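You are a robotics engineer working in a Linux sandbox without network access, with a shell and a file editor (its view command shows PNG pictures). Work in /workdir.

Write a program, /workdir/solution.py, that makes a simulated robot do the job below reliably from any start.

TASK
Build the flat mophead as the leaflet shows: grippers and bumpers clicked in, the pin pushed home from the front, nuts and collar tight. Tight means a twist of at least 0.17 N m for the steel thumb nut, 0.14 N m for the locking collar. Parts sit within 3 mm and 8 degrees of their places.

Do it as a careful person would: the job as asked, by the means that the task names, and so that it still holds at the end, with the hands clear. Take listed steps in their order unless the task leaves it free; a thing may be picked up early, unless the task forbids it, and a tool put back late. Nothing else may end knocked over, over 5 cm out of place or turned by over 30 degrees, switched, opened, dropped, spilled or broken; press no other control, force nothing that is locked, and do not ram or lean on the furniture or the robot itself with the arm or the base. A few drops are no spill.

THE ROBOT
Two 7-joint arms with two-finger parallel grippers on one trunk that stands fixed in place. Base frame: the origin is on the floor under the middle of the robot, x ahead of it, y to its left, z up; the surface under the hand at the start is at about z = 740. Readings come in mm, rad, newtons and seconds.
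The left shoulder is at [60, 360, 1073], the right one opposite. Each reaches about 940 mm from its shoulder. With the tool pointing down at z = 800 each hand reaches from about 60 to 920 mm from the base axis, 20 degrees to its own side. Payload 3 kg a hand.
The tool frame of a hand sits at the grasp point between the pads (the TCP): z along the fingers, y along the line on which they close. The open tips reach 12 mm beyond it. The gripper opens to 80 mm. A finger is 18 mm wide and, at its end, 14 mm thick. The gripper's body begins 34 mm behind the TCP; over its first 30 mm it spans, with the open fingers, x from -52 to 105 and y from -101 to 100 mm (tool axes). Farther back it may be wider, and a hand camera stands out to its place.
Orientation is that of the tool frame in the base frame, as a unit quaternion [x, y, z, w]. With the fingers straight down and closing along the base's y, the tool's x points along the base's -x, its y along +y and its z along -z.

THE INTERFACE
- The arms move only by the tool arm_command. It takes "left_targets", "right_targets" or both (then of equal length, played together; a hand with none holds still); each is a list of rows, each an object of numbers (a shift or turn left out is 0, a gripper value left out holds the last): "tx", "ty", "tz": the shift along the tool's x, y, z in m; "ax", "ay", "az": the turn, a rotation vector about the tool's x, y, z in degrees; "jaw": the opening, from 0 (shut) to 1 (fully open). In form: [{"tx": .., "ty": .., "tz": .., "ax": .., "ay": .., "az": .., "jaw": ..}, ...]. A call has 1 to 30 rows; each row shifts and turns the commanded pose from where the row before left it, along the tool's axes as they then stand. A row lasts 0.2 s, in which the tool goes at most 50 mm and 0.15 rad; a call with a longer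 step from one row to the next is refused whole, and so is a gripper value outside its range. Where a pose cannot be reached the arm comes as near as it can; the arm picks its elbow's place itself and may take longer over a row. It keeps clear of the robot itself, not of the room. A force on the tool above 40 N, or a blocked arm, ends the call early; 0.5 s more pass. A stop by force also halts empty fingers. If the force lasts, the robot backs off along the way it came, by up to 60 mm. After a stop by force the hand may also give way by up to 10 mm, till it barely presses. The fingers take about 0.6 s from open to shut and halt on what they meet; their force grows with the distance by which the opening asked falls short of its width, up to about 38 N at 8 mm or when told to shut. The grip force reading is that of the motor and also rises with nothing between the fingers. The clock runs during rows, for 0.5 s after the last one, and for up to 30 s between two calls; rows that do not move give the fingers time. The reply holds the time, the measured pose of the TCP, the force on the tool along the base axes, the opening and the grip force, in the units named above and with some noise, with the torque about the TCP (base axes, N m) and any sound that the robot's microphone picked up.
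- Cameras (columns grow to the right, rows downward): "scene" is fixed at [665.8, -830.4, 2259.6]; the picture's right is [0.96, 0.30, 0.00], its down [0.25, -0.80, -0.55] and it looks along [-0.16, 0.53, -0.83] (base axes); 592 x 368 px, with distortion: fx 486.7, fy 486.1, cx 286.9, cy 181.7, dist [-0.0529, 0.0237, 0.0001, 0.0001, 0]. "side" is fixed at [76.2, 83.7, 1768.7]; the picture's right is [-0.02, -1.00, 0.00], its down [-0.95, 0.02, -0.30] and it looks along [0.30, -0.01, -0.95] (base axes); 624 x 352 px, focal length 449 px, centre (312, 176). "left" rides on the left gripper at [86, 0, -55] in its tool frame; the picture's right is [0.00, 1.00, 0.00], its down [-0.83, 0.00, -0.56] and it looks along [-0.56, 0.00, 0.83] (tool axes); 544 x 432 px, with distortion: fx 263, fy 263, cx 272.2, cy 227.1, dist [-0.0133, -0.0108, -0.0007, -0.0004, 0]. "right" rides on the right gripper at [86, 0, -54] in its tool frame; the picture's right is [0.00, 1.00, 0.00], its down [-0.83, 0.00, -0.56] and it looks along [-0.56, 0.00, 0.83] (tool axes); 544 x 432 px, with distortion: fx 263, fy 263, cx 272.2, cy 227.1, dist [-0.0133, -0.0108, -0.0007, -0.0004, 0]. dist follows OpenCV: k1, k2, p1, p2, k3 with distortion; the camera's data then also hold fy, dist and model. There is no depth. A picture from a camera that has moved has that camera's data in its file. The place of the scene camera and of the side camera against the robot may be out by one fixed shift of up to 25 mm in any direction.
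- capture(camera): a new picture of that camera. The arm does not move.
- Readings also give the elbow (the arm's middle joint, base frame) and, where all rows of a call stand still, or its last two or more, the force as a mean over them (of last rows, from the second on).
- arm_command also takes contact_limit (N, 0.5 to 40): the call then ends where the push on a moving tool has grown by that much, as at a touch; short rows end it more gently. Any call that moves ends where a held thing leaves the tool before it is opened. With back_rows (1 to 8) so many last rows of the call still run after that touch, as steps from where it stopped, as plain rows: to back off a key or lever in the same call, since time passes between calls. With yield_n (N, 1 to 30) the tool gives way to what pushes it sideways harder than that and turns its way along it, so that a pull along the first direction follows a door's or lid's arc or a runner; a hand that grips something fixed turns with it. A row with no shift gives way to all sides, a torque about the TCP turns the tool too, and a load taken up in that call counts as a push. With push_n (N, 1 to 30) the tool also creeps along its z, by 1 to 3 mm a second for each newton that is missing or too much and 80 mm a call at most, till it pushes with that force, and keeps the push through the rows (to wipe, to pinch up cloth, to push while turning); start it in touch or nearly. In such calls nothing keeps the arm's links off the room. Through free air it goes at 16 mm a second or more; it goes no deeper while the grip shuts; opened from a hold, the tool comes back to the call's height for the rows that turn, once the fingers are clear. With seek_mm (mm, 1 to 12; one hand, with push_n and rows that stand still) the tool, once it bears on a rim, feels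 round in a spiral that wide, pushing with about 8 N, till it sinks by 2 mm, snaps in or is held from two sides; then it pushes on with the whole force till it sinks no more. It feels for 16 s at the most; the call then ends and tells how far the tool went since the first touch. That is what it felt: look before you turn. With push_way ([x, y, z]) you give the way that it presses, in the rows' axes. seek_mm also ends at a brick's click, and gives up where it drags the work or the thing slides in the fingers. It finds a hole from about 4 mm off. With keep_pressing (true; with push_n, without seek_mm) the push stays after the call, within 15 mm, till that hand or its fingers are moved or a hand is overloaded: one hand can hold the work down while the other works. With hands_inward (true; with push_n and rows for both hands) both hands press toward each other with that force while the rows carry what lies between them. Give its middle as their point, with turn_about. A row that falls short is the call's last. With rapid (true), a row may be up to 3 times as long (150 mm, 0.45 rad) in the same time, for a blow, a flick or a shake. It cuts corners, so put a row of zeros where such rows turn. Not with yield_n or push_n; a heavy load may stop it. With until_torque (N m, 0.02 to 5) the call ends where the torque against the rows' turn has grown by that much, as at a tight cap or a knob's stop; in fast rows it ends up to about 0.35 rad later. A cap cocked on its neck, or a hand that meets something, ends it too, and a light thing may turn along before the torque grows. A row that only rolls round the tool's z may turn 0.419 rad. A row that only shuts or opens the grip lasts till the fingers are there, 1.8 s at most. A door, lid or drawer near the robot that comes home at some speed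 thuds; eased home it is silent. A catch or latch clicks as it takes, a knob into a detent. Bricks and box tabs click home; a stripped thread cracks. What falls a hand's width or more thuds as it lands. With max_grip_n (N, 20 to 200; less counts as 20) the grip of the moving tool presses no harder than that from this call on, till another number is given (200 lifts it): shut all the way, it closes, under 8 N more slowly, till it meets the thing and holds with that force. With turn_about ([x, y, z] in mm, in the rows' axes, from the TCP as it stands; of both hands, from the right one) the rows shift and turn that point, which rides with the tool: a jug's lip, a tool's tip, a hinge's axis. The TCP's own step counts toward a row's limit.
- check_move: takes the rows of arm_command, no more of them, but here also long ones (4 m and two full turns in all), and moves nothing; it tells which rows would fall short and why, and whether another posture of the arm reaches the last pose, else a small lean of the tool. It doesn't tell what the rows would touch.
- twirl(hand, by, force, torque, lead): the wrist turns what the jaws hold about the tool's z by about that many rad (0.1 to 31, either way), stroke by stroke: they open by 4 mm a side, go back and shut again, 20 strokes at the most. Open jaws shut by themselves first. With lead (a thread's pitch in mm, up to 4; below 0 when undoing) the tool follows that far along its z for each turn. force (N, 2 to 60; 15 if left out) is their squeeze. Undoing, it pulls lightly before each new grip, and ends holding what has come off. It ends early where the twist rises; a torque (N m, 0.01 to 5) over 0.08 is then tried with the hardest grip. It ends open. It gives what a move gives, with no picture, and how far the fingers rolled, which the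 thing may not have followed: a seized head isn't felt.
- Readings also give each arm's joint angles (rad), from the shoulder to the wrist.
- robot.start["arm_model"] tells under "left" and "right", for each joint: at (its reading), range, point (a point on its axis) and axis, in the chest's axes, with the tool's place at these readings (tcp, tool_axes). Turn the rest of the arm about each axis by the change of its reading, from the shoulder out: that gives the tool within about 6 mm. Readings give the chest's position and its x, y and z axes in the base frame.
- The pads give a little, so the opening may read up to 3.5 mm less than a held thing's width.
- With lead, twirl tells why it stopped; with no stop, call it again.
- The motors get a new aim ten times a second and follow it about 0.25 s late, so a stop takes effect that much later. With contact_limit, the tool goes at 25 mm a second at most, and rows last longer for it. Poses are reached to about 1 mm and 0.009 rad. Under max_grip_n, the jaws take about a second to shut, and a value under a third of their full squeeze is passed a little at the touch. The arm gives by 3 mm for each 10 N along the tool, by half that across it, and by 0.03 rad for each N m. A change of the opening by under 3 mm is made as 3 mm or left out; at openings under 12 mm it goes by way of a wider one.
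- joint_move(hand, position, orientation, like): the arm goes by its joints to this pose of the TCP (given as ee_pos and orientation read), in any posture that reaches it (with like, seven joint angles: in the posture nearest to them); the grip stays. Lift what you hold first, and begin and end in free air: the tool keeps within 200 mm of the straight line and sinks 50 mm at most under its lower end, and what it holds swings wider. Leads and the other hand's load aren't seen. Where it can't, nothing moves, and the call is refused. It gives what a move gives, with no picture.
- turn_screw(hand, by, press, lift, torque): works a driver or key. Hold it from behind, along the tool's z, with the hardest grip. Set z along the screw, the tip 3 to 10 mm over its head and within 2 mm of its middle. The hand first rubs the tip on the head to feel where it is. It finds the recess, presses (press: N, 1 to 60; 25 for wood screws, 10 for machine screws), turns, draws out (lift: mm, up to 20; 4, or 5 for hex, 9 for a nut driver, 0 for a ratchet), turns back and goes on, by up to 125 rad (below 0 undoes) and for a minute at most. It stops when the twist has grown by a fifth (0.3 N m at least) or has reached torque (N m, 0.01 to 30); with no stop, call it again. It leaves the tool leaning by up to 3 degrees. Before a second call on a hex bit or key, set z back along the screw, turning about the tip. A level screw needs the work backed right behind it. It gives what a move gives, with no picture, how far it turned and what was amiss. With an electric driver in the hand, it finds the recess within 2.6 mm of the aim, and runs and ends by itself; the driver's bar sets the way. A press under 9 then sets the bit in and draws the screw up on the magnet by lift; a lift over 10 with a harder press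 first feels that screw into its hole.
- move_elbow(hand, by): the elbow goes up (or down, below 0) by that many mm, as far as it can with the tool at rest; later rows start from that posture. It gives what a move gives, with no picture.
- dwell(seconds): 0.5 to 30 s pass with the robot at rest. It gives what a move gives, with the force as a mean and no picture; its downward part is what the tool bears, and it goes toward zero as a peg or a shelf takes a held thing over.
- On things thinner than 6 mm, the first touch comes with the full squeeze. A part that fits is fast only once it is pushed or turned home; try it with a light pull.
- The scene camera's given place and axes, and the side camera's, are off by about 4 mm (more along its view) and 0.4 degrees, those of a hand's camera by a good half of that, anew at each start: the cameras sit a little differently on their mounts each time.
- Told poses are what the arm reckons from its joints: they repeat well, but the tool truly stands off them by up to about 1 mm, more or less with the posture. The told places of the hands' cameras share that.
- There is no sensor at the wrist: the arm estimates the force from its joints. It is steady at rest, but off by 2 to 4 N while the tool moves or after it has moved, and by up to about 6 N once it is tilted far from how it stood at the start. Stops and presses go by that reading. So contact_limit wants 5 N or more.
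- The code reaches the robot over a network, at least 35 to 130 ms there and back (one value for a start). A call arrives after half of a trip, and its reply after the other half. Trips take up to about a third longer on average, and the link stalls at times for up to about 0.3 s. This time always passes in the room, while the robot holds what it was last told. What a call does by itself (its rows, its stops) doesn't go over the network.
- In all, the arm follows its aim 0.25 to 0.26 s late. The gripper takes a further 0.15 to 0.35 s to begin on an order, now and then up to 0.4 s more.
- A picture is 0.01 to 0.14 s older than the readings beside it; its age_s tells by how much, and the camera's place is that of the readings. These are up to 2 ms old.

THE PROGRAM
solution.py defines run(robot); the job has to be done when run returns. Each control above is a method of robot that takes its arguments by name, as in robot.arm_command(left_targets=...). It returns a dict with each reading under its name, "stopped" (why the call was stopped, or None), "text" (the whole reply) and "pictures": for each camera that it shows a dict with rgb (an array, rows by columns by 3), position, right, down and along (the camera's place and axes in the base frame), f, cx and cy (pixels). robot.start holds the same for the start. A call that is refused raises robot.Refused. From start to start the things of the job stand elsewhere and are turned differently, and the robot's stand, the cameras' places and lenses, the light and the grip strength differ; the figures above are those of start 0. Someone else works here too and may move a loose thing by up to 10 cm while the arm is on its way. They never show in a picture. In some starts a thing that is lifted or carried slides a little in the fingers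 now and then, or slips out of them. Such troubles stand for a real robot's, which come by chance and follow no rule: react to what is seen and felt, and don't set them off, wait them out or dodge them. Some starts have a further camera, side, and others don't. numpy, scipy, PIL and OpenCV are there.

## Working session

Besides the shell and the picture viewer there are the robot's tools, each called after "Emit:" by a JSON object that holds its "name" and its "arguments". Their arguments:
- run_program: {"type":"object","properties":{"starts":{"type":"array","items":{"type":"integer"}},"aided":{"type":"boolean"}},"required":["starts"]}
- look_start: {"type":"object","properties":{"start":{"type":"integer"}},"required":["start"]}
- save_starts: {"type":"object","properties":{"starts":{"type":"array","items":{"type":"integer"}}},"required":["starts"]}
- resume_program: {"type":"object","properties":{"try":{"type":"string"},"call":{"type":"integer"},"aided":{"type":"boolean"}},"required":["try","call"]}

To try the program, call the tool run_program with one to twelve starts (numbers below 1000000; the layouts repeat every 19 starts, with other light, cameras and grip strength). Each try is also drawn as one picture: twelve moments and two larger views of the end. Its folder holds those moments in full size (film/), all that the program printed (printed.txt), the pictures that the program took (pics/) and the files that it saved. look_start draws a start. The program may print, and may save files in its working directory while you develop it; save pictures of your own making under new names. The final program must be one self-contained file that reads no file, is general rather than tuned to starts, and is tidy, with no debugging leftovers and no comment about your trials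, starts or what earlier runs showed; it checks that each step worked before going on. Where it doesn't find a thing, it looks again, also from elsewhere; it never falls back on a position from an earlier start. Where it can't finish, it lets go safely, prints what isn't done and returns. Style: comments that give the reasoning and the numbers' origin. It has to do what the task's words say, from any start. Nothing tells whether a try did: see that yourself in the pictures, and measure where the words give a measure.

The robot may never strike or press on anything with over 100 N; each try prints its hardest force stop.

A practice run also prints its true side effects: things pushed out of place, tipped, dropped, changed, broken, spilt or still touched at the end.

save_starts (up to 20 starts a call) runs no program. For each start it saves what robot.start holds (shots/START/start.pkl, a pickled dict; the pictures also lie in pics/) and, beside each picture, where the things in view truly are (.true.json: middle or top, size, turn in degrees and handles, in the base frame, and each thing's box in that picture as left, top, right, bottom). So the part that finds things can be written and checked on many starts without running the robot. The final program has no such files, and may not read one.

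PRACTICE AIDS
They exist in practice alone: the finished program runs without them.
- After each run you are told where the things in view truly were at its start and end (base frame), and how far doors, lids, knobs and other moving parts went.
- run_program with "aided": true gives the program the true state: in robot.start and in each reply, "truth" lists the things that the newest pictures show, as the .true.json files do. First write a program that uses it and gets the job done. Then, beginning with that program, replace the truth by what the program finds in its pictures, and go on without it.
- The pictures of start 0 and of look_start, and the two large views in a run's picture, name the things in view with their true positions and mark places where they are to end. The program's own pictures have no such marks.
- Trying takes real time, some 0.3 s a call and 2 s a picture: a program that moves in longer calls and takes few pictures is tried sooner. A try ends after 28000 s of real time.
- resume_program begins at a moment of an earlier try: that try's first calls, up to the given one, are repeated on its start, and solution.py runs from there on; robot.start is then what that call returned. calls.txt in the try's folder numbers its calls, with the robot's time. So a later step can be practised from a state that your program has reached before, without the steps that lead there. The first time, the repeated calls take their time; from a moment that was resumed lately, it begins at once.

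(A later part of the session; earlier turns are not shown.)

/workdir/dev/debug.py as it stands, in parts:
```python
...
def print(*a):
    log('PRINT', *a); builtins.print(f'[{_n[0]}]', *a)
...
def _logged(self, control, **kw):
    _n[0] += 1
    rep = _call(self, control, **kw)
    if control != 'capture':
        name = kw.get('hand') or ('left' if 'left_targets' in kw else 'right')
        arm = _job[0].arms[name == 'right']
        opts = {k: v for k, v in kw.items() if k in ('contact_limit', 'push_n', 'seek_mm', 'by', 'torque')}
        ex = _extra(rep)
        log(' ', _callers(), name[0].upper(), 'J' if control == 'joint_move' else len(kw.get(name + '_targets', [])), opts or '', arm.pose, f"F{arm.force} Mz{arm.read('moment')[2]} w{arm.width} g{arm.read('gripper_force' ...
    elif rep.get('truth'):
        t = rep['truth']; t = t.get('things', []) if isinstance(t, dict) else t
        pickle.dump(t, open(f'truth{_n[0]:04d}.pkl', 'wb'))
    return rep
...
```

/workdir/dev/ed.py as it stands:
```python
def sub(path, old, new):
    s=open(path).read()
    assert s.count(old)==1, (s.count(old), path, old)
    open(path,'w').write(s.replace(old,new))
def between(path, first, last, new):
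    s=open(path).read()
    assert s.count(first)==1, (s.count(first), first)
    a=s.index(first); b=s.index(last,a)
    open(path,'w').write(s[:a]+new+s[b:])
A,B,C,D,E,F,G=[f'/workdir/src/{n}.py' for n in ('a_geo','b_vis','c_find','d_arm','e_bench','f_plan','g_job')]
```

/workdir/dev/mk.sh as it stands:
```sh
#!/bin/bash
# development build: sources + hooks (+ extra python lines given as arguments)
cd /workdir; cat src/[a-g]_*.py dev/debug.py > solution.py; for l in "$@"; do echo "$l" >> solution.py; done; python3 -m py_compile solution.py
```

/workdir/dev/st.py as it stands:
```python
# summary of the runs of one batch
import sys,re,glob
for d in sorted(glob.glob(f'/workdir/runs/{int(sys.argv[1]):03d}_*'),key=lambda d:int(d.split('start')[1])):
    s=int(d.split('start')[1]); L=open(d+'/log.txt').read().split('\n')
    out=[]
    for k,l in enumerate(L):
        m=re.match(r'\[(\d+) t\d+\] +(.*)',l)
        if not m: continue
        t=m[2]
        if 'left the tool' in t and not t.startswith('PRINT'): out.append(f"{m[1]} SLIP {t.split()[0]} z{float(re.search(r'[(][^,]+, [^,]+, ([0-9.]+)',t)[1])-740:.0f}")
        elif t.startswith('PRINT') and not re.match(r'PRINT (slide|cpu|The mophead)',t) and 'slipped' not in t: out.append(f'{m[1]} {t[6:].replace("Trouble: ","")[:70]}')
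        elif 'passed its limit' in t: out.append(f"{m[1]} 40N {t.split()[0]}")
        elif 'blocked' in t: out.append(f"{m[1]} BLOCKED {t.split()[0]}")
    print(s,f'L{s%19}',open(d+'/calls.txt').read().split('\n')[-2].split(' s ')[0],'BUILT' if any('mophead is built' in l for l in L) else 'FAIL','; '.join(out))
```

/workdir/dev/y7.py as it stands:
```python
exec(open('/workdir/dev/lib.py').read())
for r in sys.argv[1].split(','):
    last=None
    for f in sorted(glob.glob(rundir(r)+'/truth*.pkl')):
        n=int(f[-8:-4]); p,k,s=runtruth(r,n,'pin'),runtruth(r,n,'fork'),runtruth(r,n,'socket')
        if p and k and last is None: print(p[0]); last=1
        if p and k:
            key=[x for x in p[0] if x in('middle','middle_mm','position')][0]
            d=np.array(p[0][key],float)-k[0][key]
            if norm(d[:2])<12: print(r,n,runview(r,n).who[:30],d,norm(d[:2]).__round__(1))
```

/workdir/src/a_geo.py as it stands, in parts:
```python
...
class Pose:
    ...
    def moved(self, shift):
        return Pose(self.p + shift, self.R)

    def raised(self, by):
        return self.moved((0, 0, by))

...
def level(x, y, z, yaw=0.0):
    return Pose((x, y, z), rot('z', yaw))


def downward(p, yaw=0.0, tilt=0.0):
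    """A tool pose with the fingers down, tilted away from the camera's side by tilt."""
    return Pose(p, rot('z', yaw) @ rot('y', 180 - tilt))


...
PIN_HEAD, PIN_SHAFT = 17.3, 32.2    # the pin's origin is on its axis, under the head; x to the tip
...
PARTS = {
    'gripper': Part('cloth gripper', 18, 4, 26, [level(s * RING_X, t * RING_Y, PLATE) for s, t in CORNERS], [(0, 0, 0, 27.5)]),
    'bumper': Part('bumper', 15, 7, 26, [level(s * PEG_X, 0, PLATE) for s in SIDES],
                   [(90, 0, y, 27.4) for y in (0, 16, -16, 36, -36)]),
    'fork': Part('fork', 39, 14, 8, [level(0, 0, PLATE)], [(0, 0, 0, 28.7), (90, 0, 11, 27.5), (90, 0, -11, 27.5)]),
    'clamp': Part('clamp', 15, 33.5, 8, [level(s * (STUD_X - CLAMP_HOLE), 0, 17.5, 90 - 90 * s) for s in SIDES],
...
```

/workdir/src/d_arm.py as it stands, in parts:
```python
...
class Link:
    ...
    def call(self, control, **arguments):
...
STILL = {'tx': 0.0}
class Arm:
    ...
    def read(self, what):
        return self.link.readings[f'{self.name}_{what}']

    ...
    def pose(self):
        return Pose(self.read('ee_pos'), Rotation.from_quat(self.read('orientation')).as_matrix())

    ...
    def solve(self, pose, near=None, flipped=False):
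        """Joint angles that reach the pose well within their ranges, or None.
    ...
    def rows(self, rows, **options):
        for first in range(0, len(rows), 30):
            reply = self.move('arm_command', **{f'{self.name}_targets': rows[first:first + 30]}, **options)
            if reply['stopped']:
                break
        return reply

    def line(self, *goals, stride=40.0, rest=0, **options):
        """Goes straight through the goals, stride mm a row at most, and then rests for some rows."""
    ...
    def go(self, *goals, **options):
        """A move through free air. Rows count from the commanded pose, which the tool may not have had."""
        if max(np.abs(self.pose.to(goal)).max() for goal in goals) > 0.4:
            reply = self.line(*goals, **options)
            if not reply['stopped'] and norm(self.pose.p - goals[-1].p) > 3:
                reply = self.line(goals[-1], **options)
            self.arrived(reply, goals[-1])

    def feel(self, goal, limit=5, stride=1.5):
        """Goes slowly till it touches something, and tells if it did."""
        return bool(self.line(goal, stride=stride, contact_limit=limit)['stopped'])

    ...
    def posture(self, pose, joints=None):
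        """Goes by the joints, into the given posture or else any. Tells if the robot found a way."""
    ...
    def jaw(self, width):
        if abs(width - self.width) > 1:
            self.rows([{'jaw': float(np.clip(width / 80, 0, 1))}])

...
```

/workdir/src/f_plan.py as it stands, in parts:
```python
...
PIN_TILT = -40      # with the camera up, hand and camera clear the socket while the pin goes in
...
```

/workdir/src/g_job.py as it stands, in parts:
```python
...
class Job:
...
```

```bash
cd /workdir && sed -i "s/('middle','middle_mm','position')/('centre',)/" dev/y7.py && python3 dev/y7.py 36/72,36/73,36/76 | cut -c1-100; python3 dev/lg.py 36/72 470 482 . 170 | grep -v "FIT refit_part pin"; tail -3 runs/036_start72/calls.txt | cut -c1-200
```

```text
{'name': 'pivot pin', 'centre': [511.0, 131.0, 751.0], 'size': [15.0, 51.0, 15.0], 'yaw': -124.0, 't
36/72 473 push_pin_home<insert_pin [-8.  0. 12.] 8.0
36/72 482 take [-8.  0. 12.] 8.0
36/72 484 take [-8.  0. 12.] 8.0
36/72 488 grip<take [-8.  0. 12.] 8.0
36/72 491 aim<mount [-8.  0. 12.] 8.0
36/72 493 aim<mount [-8.  0. 12.] 8.0
36/72 498 inspect<mount [-7.  0. 12.] 7.0
36/72 504 screw [-7.  0. 12.] 7.0
36/72 524 inspect<screw [-8.  1. 12.] 8.1
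36/72 529 push_pin_home<check_pin [-8.  1. 12.] 8.1
36/72 535 push_pin_home<check_pin [-8.  1. 12.] 8.1
{'name': 'pivot pin', 'centre': [477.0, 70.0, 748.0], 'size': [15.0, 51.0, 15.0], 'yaw': -45.0, 'til
36/73 447 push_pin_home<insert_pin [-8. -1. 12.] 8.1
36/73 454 take [-8. -1. 12.] 8.1
36/73 456 take [-8. -1. 12.] 8.1
36/73 460 grip<take [-8. -1. 12.] 8.1
36/73 463 aim<mount [-8. -1. 12.] 8.1
36/73 465 aim<mount [-8. -1. 12.] 8.1
36/73 472 inspect<mount [-7. -1. 12.] 7.1
36/73 475 screw [-7. -1. 12.] 7.1
36/73 495 inspect<screw [-7. -1. 12.] 7.1
36/73 500 push_pin_home<check_pin [-7. -1. 12.] 7.1
36/73 506 push_pin_home<check_pin [-7. -1. 12.] 7.1
{'name': 'pivot pin', 'centre': [331.0, -73.0, 747.0], 'size': [15.0, 51.0, 15.0], 'yaw': 109.0, 'ti
36/76 444 push_pin_home<insert_pin [-8.  1. 12.] 8.1
36/76 451 take [-8.  1. 12.] 8.1
36/76 453 take [-8.  1. 12.] 8.1
36/76 457 grip<take [-8.  1. 12.] 8.1
36/76 461 aim<mount [-8.  1. 12.] 8.1
36/76 463 aim<mount [-8.  1. 12.] 8.1
36/76 468 inspect<mount [-8.  1. 12.] 8.1
36/76 474 screw [-8.  1. 12.] 8.1
36/76 494 inspect<screw [-8.  0. 12.] 8.0
36/76 499 push_pin_home<check_pin [-8.  0. 12.] 8.0
36/76 505 push_pin_home<check_pin [-8.  0. 12.] 8.0
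470 insert_pin L 12 {cl: 13} (607.7 87.8 790.0 174.8 49.1) F[-4.9 3.3 -0.9] w13.7
471 let_go L 1 (609.4 87.8 789.8 174.8 49.2) F[-0.2 2. -2.3] w23.7
472 insert_pin L 2 (579.7 89.4 790.6 174.8 49.2) F[ 1.7 2. -1. ] w23.7
473 FIT refit_frame frame (639.4 86.2 739.3 -94.6 0.3) 0.77 n 339 d [-0.63 2.68 -0.72 0.05 0.26 -0.57]
473 FIT refit_part fork (640.5 85.8 750.2 -95.2 0.0) 0.95 n 28 d [ 0.32 1.12 0.21 0.01 0 -0.65]
474 insert_pin R 2 (652.4 -40.0 829.1 136.0 0.0) F[ 0.4 2.3 -1.6] w0.0
475 try_routes R J (439.9 -369.5 1034.8 -0.1 19.9) F[-0.3 1.9 -2.7] w0.0
476 try_routes R 1 (439.6 -370.9 1034.7 0.1 20.2) F[-1. 1.3 -3.2] w0.0
476 STEP (collar 1)
476 PLAN collar (collar (2.0) right grasp (752.6 -54.4 759.0 75.0 0.0) w 38.9 seat (0.0 0.0 106.0 -0.0 0.0) tool (639.4 86.2 865.0 85.4 0.0))
477 try_routes L 3 (579.0 89.3 869.8 174.9 49.0) F[ 1. 3. -4.2] w23.7
478 try_routes L J (440.3 370.1 1034.1 -0.1 20.1) F[0.7 1.4 0.7] w23.7
479 try_routes L 1 (439.3 370.0 1036.4 -0.0 20.0) F[1.7 1. 0.1] w23.7
480 try_routes R J (752.4 -54.5 874.1 75.0 0.1) F[-0.6 -0.2 -1.7] w0.0
481 take R 1 (752.4 -54.5 874.1 75.0 0.1) F[-0.8 0.2 -1.7] w50.7
482 FIT refit collar (753.6 -55.1 738.8 75.0 0.0) 0.92 n 92 d [-0.44 -1.08 -1.19 0 0 0 ]
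538 1170.2 s arm_command
539 1173.9 s joint_move
540 1174.7 s arm_command
```

```bash
cd /workdir && grep SURVEY runs/036_start72/log.txt | cut -c1-140 | head -1; cat > /tmp/x.py <<'EOF'
def _run(robot):
    job = Job(robot); L,R = job.arms
    frame = level(639.4,86.2,740,-94.6)
    stop = downward(frame((36, 45+9+2.0, 12.4+1.0)), frame.yaw+90+180)
    R.jaw(80); print(R.posture(stop.raised(150), R.solve(stop.raised(150)))); R.go(stop.raised(150)); R.go(stop.raised(15), rest=1); print(R.feel(stop), R.pose)
    way = frame.R[:,1]
    home = level(640.5,85.8,740,-95.2) @ PARTS['pin'].seats[0]
    touch = level(*home.p, home.yaw) @ downward((-PIN_HEAD - 15, 0, 3.7), 180, PIN_TILT)
    def tell(w):
        t=job.link.call('capture',camera='left')['truth']; t = t.get('things', []) if isinstance(t, dict) else t
        print(w, L.pose, L.force, R.force, [(x['name'],x['centre']) for x in t if x['name'] in ('pivot pin','swivel fork','pole socket')], job.link.snaps)
    tell('first')
    L.jaw(0); L.go(touch.moved(-6*way),rest=1); L.feel(touch.moved(6*way),6,1); tell('touch')
    for f in (10,16,22,27,30):
        L.rows([STILL]*8, push_n=f, push_way=(L.pose.R.T@way).tolist()); tell(f)
    L.line(L.pose.moved(-30*way),rest=2); L.jaw(30); tell('off')
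    R.line(R.pose.raised(150)); tell('end')
RESUME_LIFT=False
EOF
dev/mk.sh "$(cat /tmp/x.py)"
```

```text
[20 t23] SURVEY frame (647.8, 86.9, 740.0; yaw -95.4, lean 0.0) leaf (860.0, 117.5, 740.0; yaw -91.5, lean 0.0) (np.float64(452.5), np.float
```

Emit:
{"name": "resume_program", "arguments": {"try": "036_start72", "call": 476, "aided": true}}

```text
start 72: the program ran to its end; ended at 1022 s after 24 calls; force stops 0; side effects: none; picture: runs/037_start72/film.png
truly, at the start (base frame, mm): bare mop frame middle [649.0, 88.0, 766.0], turned -95.0 degrees; saddle clamp middle [726.0, 422.0, 748.0], turned -155.0 degrees; saddle clamp middle [579.0, -151.0, 748.0], turned -9.0 degrees; swivel fork middle [516.0, -24.0, 762.0], turned -60.0 degrees; pole socket middle [811.0, -142.0, 788.0], turned -15.0 degrees; pivot pin middle [511.0, 131.0, 751.0], turned -124.0 degrees; cloth gripper middle [705.0, 326.0, 747.0], turned -88.0 degrees; cloth gripper middle [520.0, 335.0, 747.0], turned 15.0 degrees; cloth gripper middle [615.0, 383.0, 747.0], turned 101.0 degrees; cloth gripper middle [749.0, 260.0, 747.0], turned 79.0 degrees; end bumper middle [802.0, 347.0, 748.0], turned -72.0 degrees; steel thumb nut middle [682.0, -144.0, 747.0], turned 55.0 degrees; end bumper middle [759.0, -265.0, 748.0], turned -96.0 degrees; steel thumb nut middle [553.0, -282.0, 747.0], turned -2.0 degrees; locking collar middle [754.0, -55.0, 751.0], turned 55.0 degrees; socket stand middle [670.0, -230.0, 751.0], turned -90.0 degrees
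truly, at the end (base frame, mm): bare mop frame middle [648.0, 85.0, 766.0], turned -95.0 degrees; saddle clamp middle [642.0, 33.0, 766.0], turned -95.0 degrees; saddle clamp middle [653.0, 137.0, 766.0], turned 85.0 degrees; swivel fork middle [648.0, 85.0, 772.0], turned -95.0 degrees; pole socket middle [648.0, 85.0, 816.0], turned 85.0 degrees; pivot pin middle [641.0, 85.0, 784.0], turned -99.0 degrees; cloth gripper middle [612.0, -36.0, 758.0], turned -94.0 degrees; cloth gripper middle [636.0, 211.0, 758.0], turned 8.0 degrees; cloth gripper middle [684.0, 206.0, 758.0], turned 95.0 degrees; cloth gripper middle [660.0, -41.0, 758.0], turned 60.0 degrees; end bumper middle [665.0, 260.0, 758.0], turned -95.0 degrees; steel thumb nut middle [642.0, 22.0, 781.0], turned 63.0 degrees; end bumper middle [631.0, -90.0, 758.0], turned -95.0 degrees; steel thumb nut middle [654.0, 149.0, 781.0], turned 6.0 degrees; locking collar middle [754.0, -55.0, 751.0], turned 55.0 degrees; pin rest middle [510.0, 131.0, 747.0], turned -124.0 degrees
[2] True
[4] False (693.0, 45.8, 752.7; yaw 175.5, lean 0.3)
[5] first (579.6, 89.6, 789.5; yaw 174.9, lean 49.1) [ 0.2  1.6 -1.1] [ 1.8  0.7 -2.1] [('swivel fork', [640.0, 86.0, 772.0]), ('pole socket', [640.0, 86.0, 816.0]), ('pivot pin', [632.0, 86.0, 784.0])] 0
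[9] touch (596.7, 88.8, 787.5; yaw 174.8, lean 39.9) [ 0.2  1.3 -1.1] [ 1.7  1.3 -1.6] [('swivel fork', [643.0, 86.0, 773.0]), ('pole socket', [645.0, 85.0, 816.0]), ('pivot pin', [637.0, 86.0, 784.0])] 0
[11] 10 (599.7, 88.1, 786.9; yaw 174.6, lean 39.6) [-7.9  3.4 -1.6] [ 5.7  1.4 -1.3] [('swivel fork', [646.0, 85.0, 773.0]), ('pole socket', [648.0, 85.0, 817.0]), ('pivot pin', [640.0, 85.0, 784.0])] 0
[13] 16 (599.9, 86.9, 787.0; yaw 174.3, lean 39.5) [-1.   2.6 -1.7] [ 2.1  3.1 -1.3] [('swivel fork', [647.0, 85.0, 773.0]), ('pole socket', [648.0, 85.0, 816.0]), ('pivot pin', [640.0, 85.0, 784.0])] 0
[15] 22 (604.1, 85.9, 787.6; yaw 174.4, lean 39.3) [-8.8  3.5 -1.7] [ 8.6  2.7 -3.4] [('swivel fork', [651.0, 85.0, 773.0]), ('pole socket', [652.0, 84.0, 817.0]), ('pivot pin', [644.0, 85.0, 784.0])] 0
[17] 27 (604.5, 85.9, 787.9; yaw 174.4, lean 39.3) [-10.7   3.7  -1.5] [10.1  3.  -3.8] [('swivel fork', [651.0, 84.0, 773.0]), ('pole socket', [653.0, 84.0, 817.0]), ('pivot pin', [645.0, 84.0, 785.0])] 0
[19] 30 (604.6, 85.9, 787.9; yaw 174.4, lean 39.3) [-10.7   3.8  -1.4] [10.2  3.1 -3.7] [('swivel fork', [651.0, 84.0, 773.0]), ('pole socket', [653.0, 84.0, 817.0]), ('pivot pin', [645.0, 84.0, 785.0])] 0
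[22] off (593.4, 86.8, 787.6; yaw 174.5, lean 39.5) [ 0.7  1.3 -3.8] [ 1.6  1.5 -1.2] [('swivel fork', [649.0, 85.0, 772.0]), ('pole socket', [649.0, 85.0, 816.0]), ('pivot pin', [641.0, 85.0, 784.0])] 0
[24] end (593.5, 86.8, 787.5; yaw 174.6, lean 39.5) [ 0.3  1.6 -4.3] [ 1.4  1.2 -2.9] [('swivel fork', [648.0, 85.0, 772.0]), ('pole socket', [648.0, 85.0, 816.0]), ('pivot pin', [641.0, 85.0, 784.0])] 0
[24] cpu 0 pics 0
```

```bash
cd /workdir && grep -v PRINT runs/037_start72/log.txt | cut -c1-330 | tail -14
```

```text
[2 t998]    R J  (692.2, 45.7, 903.3; yaw 175.2, lean 0.2) F[ 1.4  2.3 -1.9] Mz0.07 w79.5 g0.1 
[3 t1000]    R 5  (692.1, 46.2, 768.8; yaw 175.6, lean 0.4) F[ 0.9  1.  -3.7] Mz0.01 w79.5 g0.1 
[4 t1004]    R 11 {'contact_limit': 5} (693.0, 45.8, 752.7; yaw 175.5, lean 0.3) F[ 1.8  0.7 -2.1] Mz0.12 w79.5 g0.2 
[6 t1006]    L 1  (579.5, 89.6, 789.6; yaw 174.9, lean 49.1) F[ 0.1  1.5 -1.1] Mz0.01 w0.0 g28.3 
[7 t1007]    L 3  (587.7, 90.4, 788.6; yaw 174.9, lean 40.0) F[-0.3  2.6 -1.5] Mz0.09 w0.0 g27.9 
[8 t1010]    L 13 {'contact_limit': 6} (596.7, 88.8, 787.5; yaw 174.8, lean 39.9) F[ 0.2  1.3 -1.1] Mz0.11 w0.0 g28.1 stopped in row 13 (left hand): the force on the tool changed by as much as was asked; the commanded pose now lies on the row's line, as far along as the tool got
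[10 t1013]    L 8 {'push_n': 10} (599.7, 88.1, 786.9; yaw 174.6, lean 39.6) F[-7.9  3.4 -1.6] Mz-0.05 w0.0 g28.0 
[12 t1015]    L 8 {'push_n': 16} (599.9, 86.9, 787.0; yaw 174.3, lean 39.5) F[-1.   2.6 -1.7] Mz0.12 w0.0 g27.7 the left forearm leant on something, up to 48 N | stopped in row 1 (left hand): the arm was blocked (hand on something outside); the commanded pose is now the measured one
[14 t1016]    L 8 {'push_n': 22} (604.1, 85.9, 787.6; yaw 174.4, lean 39.3) F[-8.8  3.5 -1.7] Mz-0.02 w0.0 g27.5 
[16 t1017]    L 8 {'push_n': 27} (604.5, 85.9, 787.9; yaw 174.4, lean 39.3) F[-10.7   3.7  -1.5] Mz0.0 w0.0 g28.0 
[18 t1018]    L 8 {'push_n': 30} (604.6, 85.9, 787.9; yaw 174.4, lean 39.3) F[-10.7   3.8  -1.4] Mz0.0 w0.0 g28.1 
[20 t1019]    L 3  (593.4, 86.9, 787.6; yaw 174.5, lean 39.5) F[ 0.6  1.3 -3.8] Mz0.2 w0.0 g27.7 the left forearm leant on something, up to 12 N | stopped in row 2 (left hand): the arm was blocked; the commanded pose is now the measured one
[21 t1021]    L 1  (593.4, 86.8, 787.6; yaw 174.5, lean 39.5) F[ 0.7  1.3 -3.8] Mz0.22 w30.0 g0.0 
[23 t1022]    R 4  (698.5, 44.1, 906.8; yaw 174.7, lean 0.5) F[ 1.4  1.2 -2.9] Mz0.06 w79.5 g0.1 
```

```bash
cd /workdir && grep -l "leant" runs/03[0-6]*/log.txt; python3 - <<'EOF'
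exec(open('/workdir/dev/ed.py').read())
sub('/workdir/dev/debug.py',"ex[:230] if rep['stopped'] or 'heard' in ex or 'seek_mm' in kw or control == 'twirl' else '')","ex[:330])")
sub('/workdir/dev/st.py',"        elif 'blocked' in t:","        elif 'leant' in t: out.append(f\"{m[1]} LEANT {t.split()[0]}\")\n        elif 'blocked' in t:")
EOF
dev/mk.sh "TRIES=6"
```

```text
(no output)
```

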